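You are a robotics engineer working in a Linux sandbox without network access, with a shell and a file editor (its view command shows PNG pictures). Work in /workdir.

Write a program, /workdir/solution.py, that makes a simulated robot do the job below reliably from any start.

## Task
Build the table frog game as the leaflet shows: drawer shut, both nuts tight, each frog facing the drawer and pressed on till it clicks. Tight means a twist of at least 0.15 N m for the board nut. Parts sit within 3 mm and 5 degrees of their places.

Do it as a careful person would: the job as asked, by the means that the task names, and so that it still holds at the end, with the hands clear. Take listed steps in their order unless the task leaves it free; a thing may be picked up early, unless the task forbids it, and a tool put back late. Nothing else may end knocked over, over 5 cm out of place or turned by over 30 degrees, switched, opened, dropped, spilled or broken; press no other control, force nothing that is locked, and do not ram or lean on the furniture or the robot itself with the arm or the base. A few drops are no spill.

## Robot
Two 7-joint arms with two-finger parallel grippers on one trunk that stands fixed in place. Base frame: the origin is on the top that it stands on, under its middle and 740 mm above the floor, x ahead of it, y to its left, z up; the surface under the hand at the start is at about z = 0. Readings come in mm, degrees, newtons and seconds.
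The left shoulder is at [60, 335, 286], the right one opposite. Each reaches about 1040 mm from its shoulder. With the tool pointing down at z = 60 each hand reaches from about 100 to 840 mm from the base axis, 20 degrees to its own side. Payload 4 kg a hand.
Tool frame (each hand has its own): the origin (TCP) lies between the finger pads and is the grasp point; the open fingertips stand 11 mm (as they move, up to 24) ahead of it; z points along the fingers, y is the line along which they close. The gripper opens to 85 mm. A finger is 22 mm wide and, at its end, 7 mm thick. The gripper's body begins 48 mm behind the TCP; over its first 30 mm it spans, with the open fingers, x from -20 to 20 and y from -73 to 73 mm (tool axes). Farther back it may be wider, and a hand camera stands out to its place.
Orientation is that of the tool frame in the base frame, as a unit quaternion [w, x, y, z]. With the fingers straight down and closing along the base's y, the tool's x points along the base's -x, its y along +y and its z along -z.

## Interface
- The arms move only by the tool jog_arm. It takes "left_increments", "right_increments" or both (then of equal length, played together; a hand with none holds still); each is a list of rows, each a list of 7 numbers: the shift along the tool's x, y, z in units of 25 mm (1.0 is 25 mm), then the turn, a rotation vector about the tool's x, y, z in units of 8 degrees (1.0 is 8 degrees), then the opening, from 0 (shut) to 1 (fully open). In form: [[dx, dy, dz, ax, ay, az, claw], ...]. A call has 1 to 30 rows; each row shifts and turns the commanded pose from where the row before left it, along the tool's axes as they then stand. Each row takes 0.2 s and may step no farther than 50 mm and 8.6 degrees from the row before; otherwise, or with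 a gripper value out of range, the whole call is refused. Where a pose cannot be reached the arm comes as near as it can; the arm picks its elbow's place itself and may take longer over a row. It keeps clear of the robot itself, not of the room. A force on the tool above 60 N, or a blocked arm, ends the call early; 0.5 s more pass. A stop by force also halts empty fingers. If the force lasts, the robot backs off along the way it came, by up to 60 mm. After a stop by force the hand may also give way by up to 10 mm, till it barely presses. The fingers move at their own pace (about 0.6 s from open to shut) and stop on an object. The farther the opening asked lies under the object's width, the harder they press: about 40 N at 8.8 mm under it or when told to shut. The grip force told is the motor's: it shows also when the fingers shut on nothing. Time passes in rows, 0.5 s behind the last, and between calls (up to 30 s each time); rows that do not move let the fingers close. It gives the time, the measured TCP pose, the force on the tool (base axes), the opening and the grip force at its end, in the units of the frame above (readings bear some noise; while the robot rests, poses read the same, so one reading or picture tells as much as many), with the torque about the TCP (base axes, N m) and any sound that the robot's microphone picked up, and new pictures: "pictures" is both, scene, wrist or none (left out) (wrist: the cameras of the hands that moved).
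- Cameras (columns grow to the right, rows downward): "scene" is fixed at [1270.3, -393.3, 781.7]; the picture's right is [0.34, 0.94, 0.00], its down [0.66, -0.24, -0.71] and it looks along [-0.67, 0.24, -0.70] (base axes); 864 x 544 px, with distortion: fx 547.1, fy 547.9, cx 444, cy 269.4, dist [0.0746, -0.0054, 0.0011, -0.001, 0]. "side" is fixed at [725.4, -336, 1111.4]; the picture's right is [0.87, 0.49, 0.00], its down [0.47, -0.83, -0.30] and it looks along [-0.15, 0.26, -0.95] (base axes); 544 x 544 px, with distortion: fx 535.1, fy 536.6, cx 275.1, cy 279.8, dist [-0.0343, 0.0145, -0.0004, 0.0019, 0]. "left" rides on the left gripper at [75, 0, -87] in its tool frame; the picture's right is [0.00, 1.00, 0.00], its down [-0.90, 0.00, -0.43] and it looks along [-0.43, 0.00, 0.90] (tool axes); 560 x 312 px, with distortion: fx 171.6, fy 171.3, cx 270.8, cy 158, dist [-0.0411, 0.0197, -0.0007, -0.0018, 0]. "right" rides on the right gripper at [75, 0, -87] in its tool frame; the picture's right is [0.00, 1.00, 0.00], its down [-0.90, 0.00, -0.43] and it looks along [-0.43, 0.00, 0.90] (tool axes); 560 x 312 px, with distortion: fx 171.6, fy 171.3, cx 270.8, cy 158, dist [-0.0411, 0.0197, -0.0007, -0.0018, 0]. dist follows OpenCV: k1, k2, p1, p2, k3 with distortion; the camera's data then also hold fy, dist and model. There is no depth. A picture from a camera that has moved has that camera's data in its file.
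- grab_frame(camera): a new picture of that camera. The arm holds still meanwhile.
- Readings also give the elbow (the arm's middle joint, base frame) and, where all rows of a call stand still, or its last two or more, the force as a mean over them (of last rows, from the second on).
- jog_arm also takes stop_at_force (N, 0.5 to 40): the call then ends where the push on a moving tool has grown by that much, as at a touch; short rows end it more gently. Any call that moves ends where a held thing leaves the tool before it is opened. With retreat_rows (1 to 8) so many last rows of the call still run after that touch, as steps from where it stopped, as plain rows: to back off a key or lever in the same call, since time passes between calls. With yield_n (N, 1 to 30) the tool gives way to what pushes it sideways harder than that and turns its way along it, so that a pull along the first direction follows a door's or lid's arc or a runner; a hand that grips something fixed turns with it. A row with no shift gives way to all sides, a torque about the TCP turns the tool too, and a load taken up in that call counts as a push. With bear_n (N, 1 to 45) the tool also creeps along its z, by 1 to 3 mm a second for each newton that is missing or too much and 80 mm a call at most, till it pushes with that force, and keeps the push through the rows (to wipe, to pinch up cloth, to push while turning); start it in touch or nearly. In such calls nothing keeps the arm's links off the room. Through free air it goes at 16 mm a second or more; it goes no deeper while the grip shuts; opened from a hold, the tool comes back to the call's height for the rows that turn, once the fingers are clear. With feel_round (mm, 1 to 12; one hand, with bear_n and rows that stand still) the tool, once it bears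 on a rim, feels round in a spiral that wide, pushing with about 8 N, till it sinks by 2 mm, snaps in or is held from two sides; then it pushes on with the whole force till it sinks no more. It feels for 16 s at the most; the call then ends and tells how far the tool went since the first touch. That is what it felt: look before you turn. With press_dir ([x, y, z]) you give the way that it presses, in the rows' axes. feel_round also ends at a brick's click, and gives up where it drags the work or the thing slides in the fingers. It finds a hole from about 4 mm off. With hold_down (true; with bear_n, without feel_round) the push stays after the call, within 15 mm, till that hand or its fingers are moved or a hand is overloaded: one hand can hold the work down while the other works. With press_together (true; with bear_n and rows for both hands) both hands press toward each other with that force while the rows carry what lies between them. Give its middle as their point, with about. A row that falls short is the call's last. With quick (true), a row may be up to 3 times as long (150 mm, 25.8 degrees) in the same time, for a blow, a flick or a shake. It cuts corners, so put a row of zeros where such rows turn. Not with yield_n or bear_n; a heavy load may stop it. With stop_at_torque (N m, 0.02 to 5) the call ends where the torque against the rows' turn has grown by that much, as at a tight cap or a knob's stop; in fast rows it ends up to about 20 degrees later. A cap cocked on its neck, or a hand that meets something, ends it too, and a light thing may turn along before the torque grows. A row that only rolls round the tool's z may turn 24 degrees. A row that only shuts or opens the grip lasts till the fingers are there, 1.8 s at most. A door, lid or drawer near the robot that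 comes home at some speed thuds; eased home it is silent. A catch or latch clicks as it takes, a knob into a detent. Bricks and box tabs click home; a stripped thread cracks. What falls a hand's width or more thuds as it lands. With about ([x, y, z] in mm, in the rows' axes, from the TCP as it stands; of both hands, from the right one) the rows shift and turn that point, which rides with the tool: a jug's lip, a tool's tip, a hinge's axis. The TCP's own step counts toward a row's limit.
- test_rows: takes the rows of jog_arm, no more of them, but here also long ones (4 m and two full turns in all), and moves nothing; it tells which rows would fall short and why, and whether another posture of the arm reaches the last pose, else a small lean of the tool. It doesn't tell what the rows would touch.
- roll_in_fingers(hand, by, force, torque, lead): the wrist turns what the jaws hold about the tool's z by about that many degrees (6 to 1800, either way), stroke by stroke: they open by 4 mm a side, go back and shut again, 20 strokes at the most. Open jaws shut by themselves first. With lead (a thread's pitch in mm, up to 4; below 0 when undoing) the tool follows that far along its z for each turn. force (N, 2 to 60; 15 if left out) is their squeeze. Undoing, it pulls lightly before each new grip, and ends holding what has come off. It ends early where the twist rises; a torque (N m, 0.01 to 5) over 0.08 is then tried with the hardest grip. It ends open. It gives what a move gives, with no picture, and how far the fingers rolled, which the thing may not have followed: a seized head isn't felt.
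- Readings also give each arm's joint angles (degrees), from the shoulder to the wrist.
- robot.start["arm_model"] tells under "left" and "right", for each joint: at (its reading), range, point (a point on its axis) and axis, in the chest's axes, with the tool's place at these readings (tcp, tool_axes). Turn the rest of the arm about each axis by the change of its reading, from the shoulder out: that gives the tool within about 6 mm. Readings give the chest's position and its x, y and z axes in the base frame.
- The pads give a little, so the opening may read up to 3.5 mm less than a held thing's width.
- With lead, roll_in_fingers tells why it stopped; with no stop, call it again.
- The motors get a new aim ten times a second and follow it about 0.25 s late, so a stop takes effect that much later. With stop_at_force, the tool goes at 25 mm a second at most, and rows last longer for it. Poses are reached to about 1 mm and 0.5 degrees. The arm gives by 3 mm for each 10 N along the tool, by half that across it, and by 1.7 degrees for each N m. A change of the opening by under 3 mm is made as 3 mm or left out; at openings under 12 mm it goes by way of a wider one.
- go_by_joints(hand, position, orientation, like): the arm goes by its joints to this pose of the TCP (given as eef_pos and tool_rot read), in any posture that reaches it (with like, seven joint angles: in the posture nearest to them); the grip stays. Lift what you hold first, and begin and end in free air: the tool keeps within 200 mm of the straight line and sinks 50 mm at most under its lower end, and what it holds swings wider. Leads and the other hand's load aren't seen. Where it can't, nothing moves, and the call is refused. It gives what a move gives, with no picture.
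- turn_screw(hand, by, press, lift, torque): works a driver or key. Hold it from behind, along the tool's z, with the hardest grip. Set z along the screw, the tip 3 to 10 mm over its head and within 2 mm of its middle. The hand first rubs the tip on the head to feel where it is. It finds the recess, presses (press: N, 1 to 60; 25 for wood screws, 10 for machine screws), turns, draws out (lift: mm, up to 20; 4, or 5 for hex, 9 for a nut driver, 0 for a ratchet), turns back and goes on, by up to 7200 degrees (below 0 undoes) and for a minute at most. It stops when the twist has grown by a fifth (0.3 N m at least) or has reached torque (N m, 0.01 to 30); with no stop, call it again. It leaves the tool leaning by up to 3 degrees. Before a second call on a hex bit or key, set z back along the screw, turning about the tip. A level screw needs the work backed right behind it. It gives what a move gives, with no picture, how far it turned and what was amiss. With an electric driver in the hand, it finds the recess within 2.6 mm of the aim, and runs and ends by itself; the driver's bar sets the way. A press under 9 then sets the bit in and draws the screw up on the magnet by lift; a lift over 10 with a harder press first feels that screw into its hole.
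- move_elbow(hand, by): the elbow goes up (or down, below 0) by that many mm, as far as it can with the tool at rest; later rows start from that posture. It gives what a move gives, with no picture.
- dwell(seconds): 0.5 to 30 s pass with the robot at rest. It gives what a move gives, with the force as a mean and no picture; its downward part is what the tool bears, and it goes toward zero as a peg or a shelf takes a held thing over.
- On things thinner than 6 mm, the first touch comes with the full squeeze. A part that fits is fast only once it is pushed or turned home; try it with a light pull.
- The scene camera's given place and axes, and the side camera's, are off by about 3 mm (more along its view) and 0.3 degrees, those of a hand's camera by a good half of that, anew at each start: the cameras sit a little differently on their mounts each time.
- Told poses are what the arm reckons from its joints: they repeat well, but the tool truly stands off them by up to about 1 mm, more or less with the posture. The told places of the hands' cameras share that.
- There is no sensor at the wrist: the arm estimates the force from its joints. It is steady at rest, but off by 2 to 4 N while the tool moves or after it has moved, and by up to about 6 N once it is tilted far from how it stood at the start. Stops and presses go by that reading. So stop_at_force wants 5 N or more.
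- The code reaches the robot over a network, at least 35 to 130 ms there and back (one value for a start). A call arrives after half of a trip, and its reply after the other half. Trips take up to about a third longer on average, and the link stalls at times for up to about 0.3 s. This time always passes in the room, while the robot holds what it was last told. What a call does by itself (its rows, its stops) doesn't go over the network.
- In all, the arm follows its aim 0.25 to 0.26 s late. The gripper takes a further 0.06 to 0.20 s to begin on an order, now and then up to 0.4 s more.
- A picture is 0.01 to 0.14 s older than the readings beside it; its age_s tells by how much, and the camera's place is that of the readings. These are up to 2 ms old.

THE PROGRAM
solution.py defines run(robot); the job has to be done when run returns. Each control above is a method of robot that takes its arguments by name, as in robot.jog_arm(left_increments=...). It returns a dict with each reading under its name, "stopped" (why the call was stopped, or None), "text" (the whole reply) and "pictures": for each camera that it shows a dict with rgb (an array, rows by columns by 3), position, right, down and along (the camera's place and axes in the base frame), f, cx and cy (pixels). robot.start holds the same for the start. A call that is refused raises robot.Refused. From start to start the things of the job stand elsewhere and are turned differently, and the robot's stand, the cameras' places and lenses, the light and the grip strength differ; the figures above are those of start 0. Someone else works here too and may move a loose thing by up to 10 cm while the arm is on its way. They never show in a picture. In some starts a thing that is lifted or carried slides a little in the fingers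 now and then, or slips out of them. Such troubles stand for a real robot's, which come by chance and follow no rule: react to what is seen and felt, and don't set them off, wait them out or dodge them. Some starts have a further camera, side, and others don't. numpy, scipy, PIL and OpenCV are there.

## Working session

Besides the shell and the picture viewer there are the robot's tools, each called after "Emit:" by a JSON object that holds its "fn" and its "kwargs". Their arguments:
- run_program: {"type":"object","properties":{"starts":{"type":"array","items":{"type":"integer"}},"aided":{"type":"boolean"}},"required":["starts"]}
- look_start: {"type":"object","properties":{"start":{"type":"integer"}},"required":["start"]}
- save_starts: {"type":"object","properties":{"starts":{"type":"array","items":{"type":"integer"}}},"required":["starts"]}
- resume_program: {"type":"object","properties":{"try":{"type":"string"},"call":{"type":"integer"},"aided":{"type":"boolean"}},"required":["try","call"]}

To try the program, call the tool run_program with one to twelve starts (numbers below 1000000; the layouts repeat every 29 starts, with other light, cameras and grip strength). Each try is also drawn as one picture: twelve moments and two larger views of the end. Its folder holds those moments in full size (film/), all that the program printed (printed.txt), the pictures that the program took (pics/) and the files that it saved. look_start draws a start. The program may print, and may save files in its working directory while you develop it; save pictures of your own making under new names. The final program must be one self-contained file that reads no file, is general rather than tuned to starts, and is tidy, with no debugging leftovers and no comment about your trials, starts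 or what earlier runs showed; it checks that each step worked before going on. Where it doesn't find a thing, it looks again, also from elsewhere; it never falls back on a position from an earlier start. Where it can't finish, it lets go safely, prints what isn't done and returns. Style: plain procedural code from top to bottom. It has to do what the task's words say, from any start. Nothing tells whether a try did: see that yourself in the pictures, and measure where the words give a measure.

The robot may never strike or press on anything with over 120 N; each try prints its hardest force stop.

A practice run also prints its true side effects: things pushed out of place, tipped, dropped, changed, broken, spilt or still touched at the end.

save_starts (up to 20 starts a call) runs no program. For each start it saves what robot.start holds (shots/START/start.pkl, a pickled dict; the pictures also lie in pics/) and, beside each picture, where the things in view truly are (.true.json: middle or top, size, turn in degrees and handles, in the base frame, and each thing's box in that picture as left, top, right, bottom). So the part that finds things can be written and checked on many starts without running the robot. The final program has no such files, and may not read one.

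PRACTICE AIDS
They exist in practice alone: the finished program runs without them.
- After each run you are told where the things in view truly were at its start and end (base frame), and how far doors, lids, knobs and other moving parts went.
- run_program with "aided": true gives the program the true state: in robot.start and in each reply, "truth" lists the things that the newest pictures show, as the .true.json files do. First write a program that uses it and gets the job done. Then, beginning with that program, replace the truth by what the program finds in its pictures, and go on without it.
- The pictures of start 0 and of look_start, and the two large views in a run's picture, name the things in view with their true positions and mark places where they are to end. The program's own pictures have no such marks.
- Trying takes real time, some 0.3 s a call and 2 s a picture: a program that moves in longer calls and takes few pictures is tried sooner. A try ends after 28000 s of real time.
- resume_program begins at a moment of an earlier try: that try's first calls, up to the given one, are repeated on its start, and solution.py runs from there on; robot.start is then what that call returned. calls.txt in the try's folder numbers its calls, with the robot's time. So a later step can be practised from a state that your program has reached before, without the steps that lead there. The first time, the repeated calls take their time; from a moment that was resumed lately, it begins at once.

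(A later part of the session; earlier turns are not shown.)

```bash
cd /workdir; sed -n '569,586p' runs/029_start34/calls.txt | cut -c1-330; echo; sed -n '1015,1024p' runs/029_start33/calls.txt | cut -c1-330; grep "c101[3-9] \|c102[0-2] " runs/029_start33/log.txt | cut -c1-260; grep -A12 "c585 TROUBLE" runs/029_start39/log.txt | tail -9 | cut -c1-200
```

```text
569 1585.6 s go_by_joints
570 1588.8 s go_by_joints
571 1590.4 s jog_arm
572 1591.1 s jog_arm
573 1592.6 s jog_arm
574 1594.8 s go_by_joints
575 1594.8 s grab_frame
576 1602.3 s go_by_joints
577 1603.1 s go_by_joints
578 1603.8 s go_by_joints
579 1604.6 s go_by_joints
580 1606.1 s go_by_joints
581 1606.9 s go_by_joints
582 1607.7 s go_by_joints
583 1608.4 s go_by_joints
584 1609.3 s go_by_joints
585 1610.1 s go_by_joints
586 1610.9 s go_by_joints

1015 2790.6 s go_by_joints
1016 2792.8 s jog_arm
1017 2796.5 s jog_arm
1018 2799.3 s jog_arm
1019 2800.8 s jog_arm
1020 2801.8 s jog_arm
1021 2803.3 s jog_arm
1022 2804.3 s jog_arm
1023 2805.9 s jog_arm
1024 2806.9 s jog_arm
2787.3 c1013     REFUSED go_by_joints it found no way there; nothing moved {'position': array([-100.6,  199.3,  684.4]), 'orientation': array([-0.2,  0.2,  0.8,  0.5]), 'like': array([ 71.4,  -0.1, -39.5,  67.2,  10.2,  51.4,  42.3])} from [ 62.    6.9 -39.1  
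2789.1 c1014     REFUSED go_by_joints it found no way there; nothing moved {'position': array([-100.6,  199.3,  684.4]), 'orientation': array([-0.2,  0.2,  0.8,  0.5]), 'like': array([ 71.4,  -0.1, -39.5,  67.2,  10.2,  51.4,  42.3])} from [ 63.3   3.9 -43.4  
2790.6 c1015     REFUSED go_by_joints it found no way there; nothing moved {'position': array([-100.6,  199.3,  684.4]), 'orientation': array([-0.2,  0.2,  0.8,  0.5]), 'like': array([ 71.4,  -0.1, -39.5,  67.2,  10.2,  51.4,  42.3])} from [ 64.3   2.4 -45.5  
2790.6 c1015     REFUSED go_by_joints it found no way there; nothing moved {'position': array([-72.8, 197.1, 630.6]), 'orientation': array([-0.2,  0.2,  0.9,  0.4]), 'like': array([ 67.8,   1.1, -42.5,  69.9,  13.1,  56.1,  40.6])} from [ 64.3   2.4 -45.5  72.
2790.6 c1015     REFUSED go_by_joints it found no way there; nothing moved {'position': array([-58. , 193.4, 605.3]), 'orientation': array([-0.1,  0.2,  0.9,  0.4]), 'like': array([ 66.1,   1.8, -44. ,  71.2,  14.6,  58.5,  39.8])} from [ 64.3   2.4 -45.5  72.
2792.8 c1016     REFUSED go_by_joints it found no way there; nothing moved {'position': array([-72.8, 197.1, 630.6]), 'orientation': array([-0.2,  0.2,  0.9,  0.4]), 'like': array([ 67.8,   1.1, -42.5,  69.9,  13.1,  56.1,  40.6])} from [ 63.9   1.7 -45.7  71.
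2796.5 c1017   off the way [ 35.9  10.5 -90.4  69.6  34.5  60.5  27.9] [-25.97  -6.05   0.73  89.6    0.08  96.45  -3.29]
2796.5 c1017     REFUSED go_by_joints it found no way there; nothing moved {'position': array([-71.8, 196.7, 719.9]), 'orientation': array([-0.2,  0.2,  0.9,  0.4]), 'like': array([ 67.8,  14.8, -71.8,  43.3,  42.3,  80.7,  32.9])} from [ 35.9  10.5 -90.4  69.
2796.5 c1017     REFUSED go_by_joints it found no way there; nothing moved {'position': array([-71.5, 199.2, 682.9]), 'orientation': array([-0.2,  0.2,  0.9,  0.4]), 'like': array([ 51.8,  12.6, -81.1,  56.4,  38.4,  70.6,  30.4])} from [ 35.9  10.5 -90.4  69.
2796.5 c1017     REFUSED go_by_joints it found no way there; nothing moved {'position': array([-71.9, 198.5, 658.4]), 'orientation': array([-0.2,  0.2,  0.9,  0.4]), 'like': array([ 43.9,  11.6, -85.7,  63. ,  36.5,  65.5,  29.2])} from [ 35.9  10.5 -90.4  69.
2796.5 c1017     REFUSED go_by_joints it found no way there; nothing moved {'position': array([-72. , 197.8, 644.7]), 'orientation': array([-0.2,  0.2,  0.9,  0.4]), 'like': array([ 39.9,  11. , -88.1,  66.3,  35.5,  63. ,  28.5])} from [ 35.9  10.5 -90.4  69.
2796.5 c1017     REFUSED go_by_joints it found no way there; nothing moved {'position': array([-71.9, 197.3, 637.4]), 'orientation': array([-0.2,  0.2,  0.9,  0.4]), 'like': array([ 37.9,  10.8, -89.2,  68. ,  35. ,  61.8,  28.2])} from [ 35.9  10.5 -90.4  69.
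2799.3 c1018   off the way [  40.7   17.8 -100.    68.2   50.3   67.8   20. ] [-25.97  -6.05   0.73  89.6    0.08  96.45  -3.29]
2799.3 c1018     REFUSED go_by_joints it found no way there; nothing moved {'position': array([-89.9, 101.4, 821.3]), 'orientation': array([-0.2,  0.2,  0.8,  0.5]), 'like': array([102.6,  13.7, -71. ,  18.4,  73. , 102.4,  39.1])} from [  40.7   17.8 -100.   
2799.3 c1018     REFUSED go_by_joints it found no way there; nothing moved {'position': array([-97.1, 172.8, 755.2]), 'orientation': array([-0.1,  0.2,  0.8,  0.5]), 'like': array([ 71.7,  15.8, -85.5,  43.3,  61.6,  85.1,  29.6])} from [  40.7   17.8 -100.   
2799.3 c1018     REFUSED go_by_joints it found no way there; nothing moved {'position': array([-88.3, 191.9, 701.1]), 'orientation': array([-0.1,  0.2,  0.9,  0.5]), 'like': array([ 56.2,  16.8, -92.7,  55.8,  56. ,  76.5,  24.8])} from [  40.7   17.8 -100.   
2799.3 c1018     REFUSED go_by_joints it found no way there; nothing moved {'position': array([-81.1, 196. , 670.8]), 'orientation': array([-0.2,  0.2,  0.9,  0.4]), 'like': array([ 48.4,  17.3, -96.4,  62. ,  53.1,  72.1,  22.4])} from [  40.7   17.8 -100.   
2799.3 c1018     REFUSED go_by_joints it found no way there; nothing moved {'position': array([-77. , 196.7, 655.2]), 'orientation': array([-0.2,  0.2,  0.9,  0.4]), 'like': array([ 44.6,  17.5, -98.2,  65.1,  51.7,  70. ,  21.2])} from [  40.7   17.8 -100.   
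2799.3 c1019     <jog_arm> {'stop_at_force': 12} right hand out of reach, approached as far as the arm can: row 1 (row 1: the arm would meet the robot's body; short by 6.0 mm and 1.0 degrees)
2800.8 c1019     REFUSED go_by_joints it found no way there; nothing moved {'position': array([-81.1, 196. , 670.8]), 'orientation': array([-0.2,  0.2,  0.9,  0.4]), 'like': array([ 48.4,  17.3, -96.4,  62. ,  53.1,  72.1,  22.4])} from [ 40.7  17.8 -99.9  68.
2800.8 c1020     <jog_arm> {'stop_at_force': 12} right hand out of reach, approached as far as the arm can: row 1 (row 1: the arm would meet the robot's body; short by 12.0 mm and 1.0 degrees)
2801.8 c1020   off the way [ 40.7  17.8 -99.9  68.2  50.3  67.8  20. ] [-25.97  -6.05   0.73  89.6    0.08  96.45  -3.29]
2801.8 c1020     REFUSED go_by_joints it found no way there; nothing moved {'position': array([-90.4, 100.8, 821.9]), 'orientation': array([-0.2,  0.2,  0.8,  0.5]), 'like': array([102.6,  13.6, -71.1,  18.5,  73. , 102.3,  39.1])} from [ 40.7  17.8 -99.9  68.
2801.8 c1020     REFUSED go_by_joints it found no way there; nothing moved {'position': array([-97.3, 172.6, 755.4]), 'orientation': array([-0.1,  0.2,  0.8,  0.5]), 'like': array([ 71.7,  15.7, -85.5,  43.3,  61.6,  85.1,  29.6])} from [ 40.7  17.8 -99.9  68.
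2801.8 c1020     REFUSED go_by_joints it found no way there; nothing moved {'position': array([-88. , 192. , 701.1]), 'orientation': array([-0.1,  0.2,  0.9,  0.5]), 'like': array([ 56.2,  16.8, -92.7,  55.8,  56. ,  76.4,  24.8])} from [ 40.7  17.8 -99.9  68.
2801.8 c1020     REFUSED go_by_joints it found no way there; nothing moved {'position': array([-80.6, 196.3, 670.7]), 'orientation': array([-0.2,  0.2,  0.9,  0.4]), 'like': array([ 48.4,  17.3, -96.3,  62. ,  53.1,  72.1,  22.4])} from [ 40.7  17.8 -99.9  68.
2801.8 c1020     REFUSED go_by_joints it found no way there; nothing moved {'position': array([-76.4, 197. , 655. ]), 'orientation': array([-0.2,  0.2,  0.9,  0.4]), 'like': array([ 44.6,  17.5, -98.1,  65.1,  51.7,  70. ,  21.2])} from [ 40.7  17.8 -99.9  68.
2801.8 c1021     <jog_arm> {'stop_at_force': 12} right hand out of reach, approached as far as the arm can: row 1 (row 1: the arm would meet the robot's body; short by 6.0 mm and 1.0 degrees)
2803.3 c1021     REFUSED go_by_joints it found no way there; nothing moved {'position': array([-80.6, 196.3, 670.7]), 'orientation': array([-0.2,  0.2,  0.9,  0.4]), 'like': array([ 48.4,  17.3, -96.3,  62. ,  53.1,  72.1,  22.4])} from [ 40.7  17.8 -99.9  68.
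2803.3 c1022     <jog_arm> {'stop_at_force': 12} right hand out of reach, approached as far as the arm can: row 1 (row 1: the arm would meet the robot's body; short by 12.0 mm and 1.0 degrees)
2804.3 c1022   off the way [ 40.7  17.8 -99.9  68.2  50.3  67.8  20. ] [-25.97  -6.05   0.73  89.6    0.08  96.45  -3.29]
2804.3 c1022 TROUBLE no free way for the right arm
2804.3 c1022     REFUSED go_by_joints it found no way there; nothing moved {'position': array([-90.4, 100.8, 821.9]), 'orientation': array([-0.2,  0.2,  0.8,  0.5]), 'like': array([102.6,  13.6, -71.1,  18.5,  73. , 102.3,  39.1])} from [ 40.7  17.8 -99.9  68.
2804.3 c1022     REFUSED go_by_joints it found no way there; nothing moved {'position': array([-97.3, 172.6, 755.4]), 'orientation': array([-0.1,  0.2,  0.8,  0.5]), 'like': array([ 71.7,  15.7, -85.5,  43.3,  61.6,  85.1,  29.6])} from [ 40.7  17.8 -99.9  68.
2804.3 c1022     REFUSED go_by_joints it found no way there; nothing moved {'position': array([-88. , 192. , 701.1]), 'orientation': array([-0.1,  0.2,  0.9,  0.5]), 'like': array([ 56.2,  16.8, -92.7,  55.8,  56. ,  76.4,  24.8])} from [ 40.7  17.8 -99.9  68.
2804.3 c1022     REFUSED go_by_joints it found no way there; nothing moved {'position': array([-80.6, 196.3, 670.7]), 'orientation': array([-0.2,  0.2,  0.9,  0.4]), 'like': array([ 48.4,  17.3, -96.3,  62. ,  53.1,  72.1,  22.4])} from [ 40.7  17.8 -99.9  68.
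2804.3 c1022     REFUSED go_by_joints it found no way there; nothing moved {'position': array([-76.4, 197. , 655. ]), 'orientation': array([-0.2,  0.2,  0.9,  0.4]), 'like': array([ 44.6,  17.5, -98.1,  65.1,  51.7,  70. ,  21.2])} from [ 40.7  17.8 -99.9  68.
1742.0 c587     REFUSED go_by_joints it found no way there; nothing moved {'position': array([ 461.5, -190.9,  149.6]), 'orientation': array([ 0.3,  0.1,  0.9, -0.2]), 'like': array([ 56.8,  36.7,   4
1757.3 c593   watch right [0.79 -222.46 131.07 | 0.02 -159.09 -84.14]
1757.3 c594   locate cabinet 0.85 [0.01 -0.48 -0.11 | 0.17 -0.02 0.27]  1 ERR 0.8 0.9 -0.5 y-0.1 t0.1
1757.3 c595   witness 0.85 [-0.02 0.56 -0.44 | -0.23 -0.05 -0.25]
1757.3 c595   held backboard 0.92 [0.27 -0.06 -1.40 | -0.03 -0.35 -0.23] 2 ERR 1.0 0.7 -0.0 y-0.1 t-0.7
1757.3 c595   locate cabinet 0.85 [0.05 -0.14 -0.05 | -0.12 -0.03 -0.05]  2 ERR 0.8 0.9 -0.5 y-0.2 t0.1
1757.3 c595   aim [0.62 0.96 55.62 | -0.12 -0.22 0.06]
1761.0 c597   locate cabinet 0.81 [0.32 -0.00 -0.06 | 0.06 -0.01 -0.05]  1 ERR 1.1 1.0 -0.6 y-0.2 t0.1
1761.0 c598   witness 0.86 [-0.34 0.64 -0.32 | -0.21 -0.04 -0.19]
```

```bash
cd /workdir && wc -l dev/*.py && cat dev/a_math.py dev/b_kin.py dev/e_space.py
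```

```text
    85 dev/a_math.py
    93 dev/b_kin.py
     3 dev/c1.py
   201 dev/c_parts.py
   130 dev/c_shapes.py
   138 dev/d_edges.py
   223 dev/e_space.py
   144 dev/f_move.py
    78 dev/g_see.py
   395 dev/h_find.py
   577 dev/i_handle.py
   238 dev/j_job.py
    75 dev/k_run.py
    12 dev/r1.py
    26 dev/t0.py
    21 dev/t1.py
    11 dev/t10.py
     6 dev/t2.py
     7 dev/t3.py
     7 dev/t4.py
    22 dev/t5.py
    22 dev/t6.py
     5 dev/t7.py
    18 dev/t8.py
     6 dev/t9.py
    74 dev/x_dbg.py
    33 dev/x_drop.py
    65 dev/x_exp.py
  2715 total
from contextlib import suppress
from functools import lru_cache

import cv2
import numpy as np
from scipy import fft, ndimage
from scipy.spatial.transform import Rotation

HANDS = ("left", "right")
UP = np.array([0.0, 0.0, 1.0])
RANDOM = np.random.default_rng(0)
S = {}  # what the program knows: the last readings, the places of things, what the hands hold


# ---------------------------------------------------------------- poses (4 x 4, mm and degrees)

def unit(v):
    v = np.asarray(v, float)
    return v / np.maximum(np.linalg.norm(v, axis=-1, keepdims=True), 1e-9)


def shift(x=0.0, y=0.0, z=0.0):
    T = np.eye(4)
    T[:3, 3] = x, y, z
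    return T


def turn(axis, degrees):
    T = np.eye(4)
    axis = np.eye(3)["xyz".index(axis)] if isinstance(axis, str) else unit(axis)
    T[:3, :3] = Rotation.from_rotvec(axis * np.radians(degrees)).as_matrix()
    return T


def flat(x, y, yaw, z=0.0):
    return shift(x, y, z) @ turn("z", yaw)


def inv(T):
    return np.linalg.inv(T)


def apply(T, points):
    return np.asarray(points, float) @ T[:3, :3].T + T[:3, 3]


def yaw_of(T):
    return float(np.degrees(np.arctan2(T[1, 0], T[0, 0])))


def wrap(degrees):
    return (degrees + 180.0) % 360.0 - 180.0


def rotvec(T):
    return np.degrees(Rotation.from_matrix(T[:3, :3]).as_rotvec())


def gap(A, B):
    """Distance and angle between two poses."""
    return float(np.linalg.norm(A[:3, 3] - B[:3, 3])), float(np.linalg.norm(rotvec(inv(A) @ B)))


def nudge(v):
    """The pose made of a shift v[:3] and a rotation vector v[3:]."""
    T = shift(*v[:3])
    T[:3, :3] = Rotation.from_rotvec(np.radians(v[3:])).as_matrix()
    return T


def blend(A, B, share):
    T = A @ nudge([0, 0, 0, *(rotvec(inv(A) @ B) * share)])
    T[:3, 3] = A[:3, 3] + (B[:3, 3] - A[:3, 3]) * share
    return T


def raised(T, height):
    return shift(0, 0, height) @ T


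def backed(T, distance):
    return T @ shift(0, 0, -distance)


DOWN = turn("y", 180)  # fingers down, closing along y, the camera toward -x


# ---------------------------------------------------------------- the arms

def read_arm(model, chest):
    """Joint points and axes of an arm at zero angles, in the base frame."""
    points = np.array(model["point"] + [model["tcp"]], float)
    axes = unit(model["axis"] + model["tool_axes"])
    for i, angle in enumerate(model["at"]):
        R = turn(axes[i], -angle)[:3, :3]
        points[i + 1:] = (points[i + 1:] - points[i]) @ R.T + points[i]
        axes[i + 1:] = axes[i + 1:] @ R.T
    return {"points": points + chest, "axes": np.round(axes[:7]), "tool": np.round(axes[7:]).T,
            "range": np.array(model["range"], float)}


def spin(axis, radians):
    K = np.cross(np.eye(3), axis)
    return np.eye(3) + np.sin(radians)[:, None, None] * K + (1 - np.cos(radians))[:, None, None] * (K @ K)


def forward(hand, Q):
    """For each row of joint angles: the joints' points, their axes and the tool's pose."""
    arm = S["arm"][hand]
    Q = np.radians(np.atleast_2d(Q))
    R = np.tile(np.eye(3), (len(Q), 1, 1))
    points, axes = [np.tile(arm["points"][0], (len(Q), 1))], []
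    for i in range(7):
        axes.append(R @ arm["axes"][i])
        R = R @ spin(arm["axes"][i], Q[:, i])
        points.append(points[-1] + R @ (arm["points"][i + 1] - arm["points"][i]))
    T = np.tile(np.eye(4), (len(Q), 1, 1))
    T[:, :3, :3], T[:, :3, 3] = R @ arm["tool"], points[-1]
    return np.stack(points, 1), np.stack(axes, 1), T


def follow(hand, Q, T, rounds=4):
    """Moves each row of joint angles, by as little as will do, to its tool pose; tells which arrived."""
    Q = np.array(np.atleast_2d(Q), float)
    for i in range(rounds + 1):
        points, axes, now = forward(hand, Q)
        miss = np.concatenate([(T[..., :3, 3] - now[:, :3, 3]) / 300, Rotation.from_matrix(
            T[..., :3, :3] @ now[:, :3, :3].transpose(0, 2, 1)).as_rotvec()], 1)
        if i < rounds:
            J = np.concatenate([np.cross(axes, points[:, 7:] - points[:, :7]) / 300, axes], 2)
            step = J @ np.linalg.solve(J.transpose(0, 2, 1) @ J + 1e-4 * np.eye(6), miss[..., None])
            Q += np.clip(np.degrees(step[..., 0]), -25, 25)
    return Q, np.linalg.norm(miss, axis=1) < 0.003


def joint_room(hand, Q):
    """Degrees left to the nearest joint limit; a stretched elbow counts as a limit."""
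    low, high = S["arm"][hand]["range"].T
    return np.minimum(Q - low - [0, 0, 0, 6, 0, 0, 0], high - Q).min(-1)


def zyz(R, flip):
    first = np.arctan2(flip * R[:, 1, 2], flip * R[:, 0, 2])
    last = np.arctan2(flip * R[:, 2, 1], -flip * R[:, 2, 0])
    return np.degrees(np.stack([first, flip * np.arccos(np.clip(R[:, 2, 2], -1, 1)), last], 1))


def postures(hand, poses, swivels=(0, -15, 15, -30, 30, -50, 50, -70, 70)):
    """Postures that reach the tool poses, as the poses' indices and the joint angles."""
    arm = S["arm"][hand]
    poses = np.reshape(poses, (-1, 4, 4))
    shoulder = arm["points"][1]
    upper, fore, tool = np.diff(arm["points"][[1, 3, 5, 7], 2])
    reach = poses[:, :3, 3] - tool * poses[:, :3, 2] - shoulder
    far = np.linalg.norm(reach, axis=1)
    index = np.repeat(np.flatnonzero((far < upper + fore - 1) & (far > 230)), len(swivels))
    if not len(index):
        return index, np.zeros((0, 7))
    swivel = np.radians(np.resize(swivels, len(index)))[:, None]
    reach, far = reach[index], far[index, None]
    n = reach / far
    u = unit(UP - n * n[:, 2:])
    along = (far ** 2 + upper ** 2 - fore ** 2) / (2 * far)
    elbow = along * n + np.sqrt(upper ** 2 - along ** 2) * (np.cos(swivel) * u + np.sin(swivel) * np.cross(n, u))
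    z1, z2 = unit(elbow), unit(reach - elbow)
    y = unit(np.cross(z1, z2))
    bend = np.degrees(np.arccos(np.sum(z1 * z2, 1)))[:, None]
    wrist = np.stack([np.cross(y, z2), y, z2], 1) @ poses[index, :3, :3] @ arm["tool"].T
    Q = np.concatenate([np.hstack([zyz(np.stack([np.cross(y, z1), y, z1], 2), a), bend, zyz(wrist, b)])
                        for a in (1, -1) for b in (1, -1)]) * arm["axes"].sum(1)
    index = np.tile(index, 4)
    keep = joint_room(hand, Q) > 0
    if not keep.any():
        return index[keep], Q[keep]
    index = index[keep]
    Q, arrived = follow(hand, Q[keep], poses[index], 3)
    keep = arrived & (joint_room(hand, Q) > 2)
    return index[keep], Q[keep]


# ---------------------------------------------------------------- where things are, and the room between them

POST = [block(0, 0, 0, 0, -50, 25, 52), block(-102, 90, -27, 27, 66, 118), rod((8, 0, 100), (-160, 0, 736), 20),
        block(-2000, -250, -2000, 2000, -100, 300)]  # the robot's post, and the room behind it, where no camera looks
TABLE = block(-2000, 2000, -2000, 2000, -100, 0)
UNSEEN = block(150, 2000, -2000, 2000, -100, 275)  # anything may stand in here until the table has been looked over


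def tool(hand):
    w, x, y, z = S["now"][hand + "_tool_rot"]
    T = shift(*(S["bias"][hand] + S["now"][hand + "_eef_pos"]))
    T[:3, :3] = Rotation.from_quat([x, y, z, w]).as_matrix()
    return T


def joints(hand):
    return np.array(S["now"][hand + "_joint angles"], float)


def opening_of(hand):
    return float(np.clip(S["now"][hand + "_gripper_width"], 0, 85))


def other(hand):
    return HANDS[hand == "left"]


def kind_of(name):
    return KINDS[S["things"][name]["kind"]]


def pose_of(name):
    """A thing's or a hand's pose in the base frame. A thing's own pose is kept relative to what bears it."""
    if name is None:
        return np.eye(4)
    if name in HANDS:
        return tool(name)
    return pose_of(S["things"][name]["on"]) @ S["things"][name]["pose"]


def is_found(name):
    return pose_of(name)[2, 3] > -1000


def put(name, T, on=None):
    S["things"][name].update(on=on, pose=inv(pose_of(on)) @ T)


def rides(name, bearer):
    return name == bearer or (name in S["things"] and rides(S["things"][name]["on"], bearer))


def held_by(hand):
    return next((name for name, thing in S["things"].items() if thing["on"] == hand), None)


def blocks_on(bearer):
    """The solids of a thing and of all that it bears, or of what a hand holds, in the bearer's frame."""
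    back = inv(pose_of(bearer))
    return [b for name in S["things"] if rides(name, bearer) for b in placed(back @ pose_of(name), kind_of(name)["blocks"])]


def thing_blocks(*without):
    return [b for name in S["things"] if not any(rides(name, w) for w in without)
            for b in placed(pose_of(name), kind_of(name)["blocks"])]


def column(hand):
    x, y, z = S["arm"][hand]["points"][1]
    return rod((x, y, 0), (x, y, z), 56)


def arm_blocks(hand, q):
    points, _, T = forward(hand, q)
    return [rod(points[0, 1], points[0, 3], 58), rod(points[0, 3], points[0, 5], 52)] + placed(T[0], hand_blocks(85))


def parking_spot(hand):
    side = 1 if hand == "left" else -1
    return flat(300, 450 * side, 180 + 30 * side, 430) @ DOWN


def parked_blocks(hand):
    """What of the robot is in a hand's way once the other arm is parked: the post and that arm."""
    return POST + [column(other(hand))] + S["parked"][other(hand)]


def robot_blocks(hand):
    """What of the robot is in a hand's way: the post and the other arm."""
    return POST + [column(other(hand))] + arm_blocks(other(hand), joints(other(hand)))


def clearance(poses, moving, still, horizon=40.0):
    """For each pose of the moving solids, how far they keep from the still ones at least (up to the horizon)."""
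    poses = np.reshape(poses, (-1, 4, 4))
    room = np.full(len(poses), horizon)
    if not (len(moving) and len(still) and len(poses)):
        return room
    (frames, half, radius), (still_frames, still_half, still_radius) = ([*map(np.array, zip(*b))] for b in (moving, still))
    frames = poses[:, None] @ frames
    offset = (frames[:, :, :3, 3] @ still_frames[:, :3, :3].transpose(1, 0, 2).reshape(3, -1)).reshape(len(poses), len(half), -1, 3)
    offset -= (still_frames[:, None, :3, 3] @ still_frames[:, :3, :3])[:, 0]
    outside = np.maximum(np.abs(offset) - still_half, 0)
    span = (np.linalg.norm(half, axis=1) + radius)[:, None] + still_radius + horizon
    i, a, b = np.nonzero(np.einsum("...i,...i", outside, outside) < span ** 2)
    # The gap of two boxes is at least their gap along any axis: try their faces, their edges and the nearest way.
    R = still_frames[b, :3, :3].transpose(0, 2, 1) @ frames[i, a, :3, :3]
    centre, half, still_half = offset[i, a, b], half[a], still_half[b]
    point = centre
    for _ in range(3):
        local = np.einsum("pi,pij->pj", np.clip(point, -still_half, still_half) - centre, R)
        point = centre + np.einsum("pij,pj->pi", R, np.clip(local, -half, half))
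    edges = R.transpose(0, 2, 1)
    axes = unit(np.concatenate([np.broadcast_to(np.eye(3), R.shape), edges, *(np.cross(e, edges) for e in np.eye(3)),
                                (point - np.clip(point, -still_half, still_half))[:, None]], 1))
    gaps = np.abs(axes @ centre[..., None]) - np.abs(axes) @ still_half[..., None] - np.abs(axes @ R) @ half[..., None]
    gaps = np.where(np.abs(axes).sum(2) > 0.9, gaps[..., 0], -1e3)
    np.minimum.at(room, i, gaps.max(1) - radius[a] - still_radius[b])
    return room


def arm_clearance(hand, Q, still):
    """How far the upper arm and the forearm keep from the solids, and the hand from its own upper arm."""
    points, axes, T = forward(hand, Q)
    room = np.full(len(T), np.inf)
    for joint, radius, solids in ((1, 62, still), (3, 58, still + [column(hand)])):
        frames = np.tile(np.eye(4), (len(T), 1, 1))
        z = unit(points[:, joint + 2] - points[:, joint])
        x = unit(np.cross(axes[:, joint], z))
        frames[:, :3] = np.stack([x, np.cross(z, x), z, points[:, joint]], 2)
        length = np.linalg.norm(points[0, joint + 2] - points[0, joint])
        room = np.minimum(room, clearance(frames, [rod((0, 0, 0), (0, 0, length), radius)], solids))
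        if joint == 1:
            own = clearance(inv(frames) @ T, hand_blocks(85)[10:], [rod((0, 0, 0), (0, 0, length), radius)])
            room = np.minimum(room, own)
    return room


def posture_cost(hand, Q):
    """Low for an elbow that stands high, a wrist that isn't turned over and joints far from their limits."""
    elbow = forward(hand, Q)[0][:, 3]
    return (np.maximum(0, 25 - joint_room(hand, Q)) + 0.06 * (700 - elbow[:, 2]) + 0.06 * np.abs(Q[:, [2, 4]]).sum(1)
            + 0.05 * np.maximum(0, np.abs(elbow[:, 1]) - 450) + 0.02 * np.abs(Q - joints(hand)).max(1))


def postures_for(hand, paths, still):
    """For each path (a few tool poses), the best posture at its last pose from which the arm can follow it all.

    Returns the postures and their costs, which are infinite where there is none."""
    paths = np.array(paths)
    best, cost = np.zeros((len(paths), 7)), np.full(len(paths), np.inf)
    index, Q = postures(hand, paths[:, 0])
    worst = np.zeros(len(index))
    for step in range(paths.shape[1]):
        if len(index):
            Q, arrived = follow(hand, Q, paths[index, step], 5 if step else 0)
            room = arm_clearance(hand, Q, still)
            worst = np.maximum(worst, posture_cost(hand, Q) + 0.5 * np.maximum(0, 25 - room))
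            keep = arrived & (joint_room(hand, Q) > 3) & (room > 2)
            index, Q, worst = index[keep], Q[keep], worst[keep]
    for i in np.argsort(-worst):
        best[index[i]], cost[index[i]] = Q[i], worst[i]
    return best, cost


def route(hand, goal):
    """Postures that lead the arm, and what it holds, clear of everything to the goal posture; or None.

    A tree of free ways grows from either end, upward first and then at random, until the two meet."""
    still = thing_blocks(hand) + robot_blocks(hand) + [S["ground"]]
    moving = hand_blocks(opening_of(hand)) + blocks_on(hand)
    roots = np.array([joints(hand), goal])
    ends = forward(hand, roots)[2]
    heavy = held_by(hand) and kind_of(held_by(hand))["cell"] > 5.5
    lowest = ends[:, 2, 2].max() + (0.25 if heavy else 0.6)

    def room(Q):
        T = forward(hand, Q)[2]
        free = np.array([clearance(T, moving, still + [column(hand)]), arm_clearance(hand, Q, still) + 10])
        return np.where((T[:, 2, 2] < lowest) & (joint_room(hand, Q) > 1), free, -100)

    def free_share(a, b):
        for pitch in (8, 1.5):
            Q = np.linspace(a, b, int(np.abs(b - a).max() / pitch) + 2)
            away = np.linalg.norm(forward(hand, Q)[2][:, None, :3, 3] - ends[:, :3, 3], axis=2)
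            free = np.all(room(Q) > np.minimum((margins[:, None] + 0.15 * away).min(2), margin), 0)
            if not free.all():
                return (free.argmin() - 1) / (len(Q) - 1)
        return 1

    def nearest(tree, q):
        return sorted(tree, key=lambda path: np.linalg.norm((path[-1] - q) * [1, 1, 0.7, 0.8, 0.4, 0.4, 0.2]))

    margins = np.minimum(room(roots) - 3, 25)
    if margins[1, 1] < 0 or clearance(ends[1], moving, robot_blocks(hand)[:len(POST) + 3])[0] < 0:
        return None
    trees = [[[root]] for root in roots]
    for i in range(900):
        mine, theirs, margin = trees[i % 2], trees[1 - i % 2], max(10, 25 - i / 20)
        q = mine[-1 if i < 8 else RANDOM.integers(len(mine))][-1]
        if i < 8 or RANDOM.random() < 0.5:
            step = np.array([0, 0, 0, 90.0 * (i > 1)]) if i < 8 else RANDOM.normal([0, 0, 0, 50], [90, 90, 40, 70])
            T = forward(hand, q)[2][0]
            target = follow(hand, q, shift(*step[[0, 1, 3]]) @ T @ turn("z", step[2]), 6)[0][0]
        else:
            target = q + RANDOM.random() * (theirs[RANDOM.integers(len(theirs))][-1] - q) + RANDOM.normal(0, 18, 7)
        path = nearest(mine, target)[0]
        share = free_share(path[-1], target)
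        if share < 1:
            target = path[-1] + 0.8 * share * (target - path[-1])
            if share <= 0 or free_share(path[-1], target) < 1:
                continue
        mine.append(path + [target])
        for rest in nearest(theirs, target)[:4 if i < 8 else 1]:
            if free_share(target, rest[-1]) == 1:
                path, way = (mine[-1] + rest[::-1])[::-1 if i % 2 else 1], []
                while len(path) > 1:
                    path = path[next(j for j in range(len(path) - 1, 0, -1) if j == 1 or free_share(path[0], path[j]) == 1):]
                    way.append(path[0])
                return way
    return None
```

```bash
cd /workdir && cat dev/f_move.py dev/g_see.py
```

```text
# ---------------------------------------------------------------- moving

class Trouble(Exception):
    """A step didn't go as it should; it is tried anew."""


class Stuck(Exception):
    """The job can't go on."""


def call(control, **arguments):
    """Makes a call that moves the robot, keeps its readings and tells why it stopped, if it did."""
    try:
        S["now"] = getattr(S["robot"], control)(**arguments)
    except S["robot"].Refused as refusal:
        return f"refused: {refusal}"
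    S["clicks"] += any(word in str(S["now"].get("heard")) for word in ("snap", "click"))
    for hand in HANDS:
        name = held_by(hand)
        if name and (opening_of(hand) < 0.3 * S["things"][name]["grip"]["width"] or f"{hand} hand): the held thing left" in str(S["now"]["stopped"])):
            put(name, pose_of(name))
            S["things"][name]["dropped"] = True
            S["lost"] |= {name} | {n for n in ("cabinet", "holder") if gap(pose_of(n), pose_of(name))[0] < 190}
            raise Trouble(f"the {name} slipped out of the fingers")
    return S["now"]["stopped"]


def play(hand, poses, **limits):
    """Leads the tool through the poses, a row for each."""
    steps = [inv(a) @ b for a, b in zip([tool(hand), *poses], poses)]
    rows = [[*step[:3, 3] / 25, *rotvec(step) / 8, S["claw"][hand] / 85] for step in steps]
    return call("jog_arm", **{hand + "_increments": np.array(rows).tolist()}, **limits)


def glide(hand, *targets, pace=20.0, **limits):
    """Leads the tool along straight lines through the targets, by at most pace (mm) a row."""
    poses = [tool(hand)]
    for target in targets:
        start = poses[-1]
        far, angle = gap(start, target)
        count = int(max(far / pace, angle / 5)) + 1
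        poses += [blend(start, target, (i + 1) / count) for i in range(count)]
    for first in range(1, len(poses), 30):
        stopped = play(hand, poses[first:first + 30], **limits)
        if stopped:
            return stopped
    return None


def set_claw(hand, opening):
    S["claw"][hand] = float(np.clip(opening, 0, 85))
    play(hand, [tool(hand)])


def bear(hand, way, force, rows=2, move=np.eye(4), **limits):
    """Lets the tool creep along a way (base frame) until it pushes with this force, and keep it through a move."""
    poses = [blend(tool(hand), move @ tool(hand), (i + 1) / rows) for i in range(rows)]
    return play(hand, poses, bear_n=force, press_dir=(way @ tool(hand)[:3, :3]).tolist(), **limits)


def swing(hand, goal, depth=0):
    """Goes by the joints, in pieces whose tool path stays near a straight line; tells whether the posture was kept."""
    start = joints(hand)
    T = forward(hand, np.linspace(start, goal, 13))[2]
    straight = np.linspace(T[0, :3, 3], T[-1, :3, 3], 13)
    bowed = np.linalg.norm(T[:, :3, 3] - straight, axis=1).max() > 140 or T[:, 2, 3].min() < T[[0, -1], 2, 3].min() - 30
    x, y, z, w = Rotation.from_matrix(T[-1, :3, :3]).as_quat()
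    stopped = "refused" if bowed and depth < 3 else call(
        "go_by_joints", hand=hand, position=T[-1, :3, 3].tolist(), orientation=[w, x, y, z], like=goal.tolist())
    if stopped and stopped.startswith("refused"):
        if depth < 4:
            return swing(hand, (start + goal) / 2, depth + 1) and swing(hand, goal, depth + 1)
        stopped = glide(hand, *T[4::4], stop_at_force=12)
    if stopped and "held thing left" not in stopped:
        raise Trouble(stopped)
    return not stopped and np.abs(joints(hand) - goal).max() < 6


def back_out(hand, least):
    """Draws a hand that has less room than this along the straight line on which it gets clear best."""
    still = thing_blocks(hand) + robot_blocks(hand) + [TABLE]
    moving = hand_blocks(opening_of(hand)) + blocks_on(hand)
    if clearance(tool(hand), moving, still)[0] < least:
        ways = np.concatenate([sign * T[:3, :3].T for T in (tool(hand), pose_of("cabinet")) for sign in SIDES])
        poses = np.array([shift(*far * way) @ tool(hand) for way in ways for far in range(0, 131, 10)])
        Q, arrived = follow(hand, np.tile(joints(hand), (len(poses), 1)), poses, 8)
        rooms = np.where(arrived & (joint_room(hand, Q) > 0), clearance(poses, moving, still), -50).reshape(len(ways), -1)
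        gains = rooms + 10 * np.minimum.accumulate(np.minimum(rooms - rooms[:, :1], 0), 1) - np.arange(rooms.shape[1])
        DBG('  back out', rooms[0, 0], np.unravel_index(gains.argmax(), gains.shape), gains.max())
        glide(hand, poses[gains.argmax()], pace=5, stop_at_force=12)


def travel(hand, goal):
    """Brings the arm into the goal posture, clear of everything; where it takes another posture, it plans anew."""
    way = [goal]
    for _ in range(4):
        points, _, poses = forward(hand, [joints(hand), goal])
        at_pose = np.all(np.less(gap(*poses), (4, 2)))
        if at_pose and np.linalg.norm(points[0] - points[1], axis=1).max() < 40 and np.abs(joints(hand) - goal).max() < 45:
            return
        back_out(hand, 4 if way else 20)
        way = route(hand, goal)
        DBG('  no way', joints(hand), goal) if way is None else None
        for posture in way or []:
            if not swing(hand, posture):
                DBG('  off the way', joints(hand), goal)
                break
    if np.any(np.greater(gap(*forward(hand, [joints(hand), goal])[2]), (4, 2))):
        raise Trouble(f"no free way for the {hand} arm")


def reach(hand, poses, more=()):
    """The best posture for each of these tool poses and its cost, which is infinite where the hand has no room."""
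    still = thing_blocks(*HANDS) + parked_blocks(hand) + [S["ground"], *more]
    room = clearance(poses, hand_blocks(opening_of(hand)) + blocks_on(hand), still + [column(hand)])
    Q, cost = postures_for(hand, np.array(poses)[:, None], still)
    return Q, cost + np.where(room > 20, 0, np.inf)


def go_to(hand, poses, more=()):
    """Goes to the first of the tool poses that has room and can be reached; tells whether there was one."""
    Q, cost = reach(hand, poses, more)
    cost = cost + 3 * np.arange(len(poses))
    if np.isfinite(cost.min()):
        travel(hand, Q[cost.argmin()])
    return np.isfinite(cost.min())


def park(hand, insist=True):
    """Takes an arm out of the other's way. An arm that has been watching, or that bars the way, goes first."""
    watcher, S["watcher"] = S["watcher"], None
    if watcher == other(hand):
        park(watcher, False)
    spot = parking_spot(hand)
    try:
        if gap(tool(hand), spot)[0] > 60:
            go_to(hand, [spot, raised(spot, 50), shift(50, 0, 0) @ spot])
    except Trouble:
        if not insist or S["lost"]:
            raise
        park(other(hand), False)
        park(hand, False)


# ---------------------------------------------------------------- looking

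MOUNT = np.array([[0, -0.9023, -0.4311, 75], [1, 0, 0, 0], [0, -0.4311, 0.9023, -87], [0, 0, 0, 1]])


def make_view(camera, picture):
    """A picture with its camera's pose and lens, and the parts of the robot that hide things in it."""
    pose = shift(*picture["position"])
    pose[:3, :3] = Rotation.from_matrix(np.column_stack([picture["right"], picture["down"], picture["along"]])).as_matrix()
    view = {"camera": camera, "rgb": picture["rgb"], "soft": cv2.GaussianBlur(np.float32(picture["rgb"]), (0, 0), 0.6),
            "K": np.array([[picture["f"], 0, picture["cx"]], [0, picture.get("fy", picture["f"]), picture["cy"]], [0, 0, 1]]),
            "dist": np.array(picture.get("dist", np.zeros(5)), float), "pose": pose,
            "screens": POST + [column(hand) for hand in HANDS]}
    if camera in HANDS:
        view["tool"] = pose @ inv(MOUNT)
        view["pose"] = pose @ S["mount"][camera]
        view["screens"] += placed(view["tool"], hand_blocks(opening_of(camera))[:11])
        S["bias"][camera] = view["tool"][:3, 3] - S["now"][camera + "_eef_pos"]
    view["screens"] += [b for hand in HANDS if hand != camera for b in arm_blocks(hand, joints(hand))]
    return view


def look(camera):
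    return make_view(camera, S["robot"].grab_frame(camera=camera)["pictures"][camera])


def aimed(point, distance, yaw, lean=0.0):
    """The tool pose, turned by yaw and leaning toward its camera, from which that looks at a point so far off."""
    R = turn("z", yaw) @ DOWN @ turn("y", lean)
    return shift(*point) @ R @ shift(*-distance * MOUNT[:3, 2] - MOUNT[:3, 3])


def begin(robot):
    """Sets up what the program knows before it has looked at anything."""
    chest = np.array(robot.start["chest position"])
    S.update(robot=robot, now=robot.start, things={}, failures={}, lost=set(), fast=set(), clicks=0, bother=25)
    S.update(watcher=None, ground=TABLE, arm={}, parked={}, bias={}, mount={}, claw={})
    for hand in HANDS:
        S["arm"][hand] = read_arm(robot.start["arm_model"][hand], chest)
        S["bias"][hand], S["mount"][hand], S["claw"][hand] = np.zeros(3), np.eye(4), 85.0
        S["parked"][hand] = arm_blocks(hand, postures_for(hand, [[parking_spot(hand)]], [TABLE])[0][0])[:2]


def overview(aside=0):
    """Pictures of the whole table from both hands, turned by aside degrees, and from the fixed cameras."""
    views = []
    for hand, side in zip(HANDS, (1, -1)):
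        park(other(hand))
        for x, y, distance, yaw, lean in ((780, 60, 500, -15, 40), (450, 130, 450, 0, 25), (90, 170, 450, 20, 0)):
            if go_to(hand, [aimed((x, y * side, 0), distance + more, 180 + (yaw + aside) * side, lean) for more in (0, 40, 80)]):
                views.append(look(hand))
    park("right")
    return views + [look(camera) for camera in S["robot"].start["pictures"] if camera not in HANDS]


def views_round(point, count, distance, hand=None):
    """Pictures of a point from several sides, taken by this hand or else by a free one that can get there."""
    rings = ((0, 10, 0), (0, -10, 0), (70, 10, 20), (70, -10, 20), (40, 40, 70), (90, 65, 90))  # farther by, lean, cost
    poses = np.array([aimed(point, distance + more, yaw, lean) for more, lean, _ in rings for yaw in range(0, 360, 30)])
    screens = POST + [b for b in thing_blocks(*HANDS) if b[0][2, 3] > 60]
    blind = np.array([hidden(eye, point + np.array([[0, 0, 10.0]]), screens, 20)[0] for eye in (poses @ MOUNT)[:, :3, 3]])
    cost = 60 * blind + np.repeat([extra for _, _, extra in rings], 12)
    hand = hand or min(HANDS, key=lambda h: np.sort(reach(h, poses)[1] + cost)[:8].clip(0, 250).sum() + 2000 * bool(held_by(h)))
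    park(other(hand))
    if not held_by(hand) and S["claw"][hand] < 85 and clearance(tool(hand), hand_blocks(85), thing_blocks())[0] > 3:
        set_claw(hand, 85)
    Q, effort = reach(hand, poses)
    cost, views = cost + effort, []
    while len(views) < count and np.isfinite(cost.min()):
        i = np.argmin(cost + 0.1 * np.abs(Q - joints(hand)).max(1))
        if route(hand, Q[i]) is not None:
            travel(hand, Q[i])
            views.append(look(hand))
            cost += 120 * np.exp(-np.array([gap(poses[i], T)[1] / 70 for T in poses]) ** 2)
        cost[i] = np.inf
    return views
```

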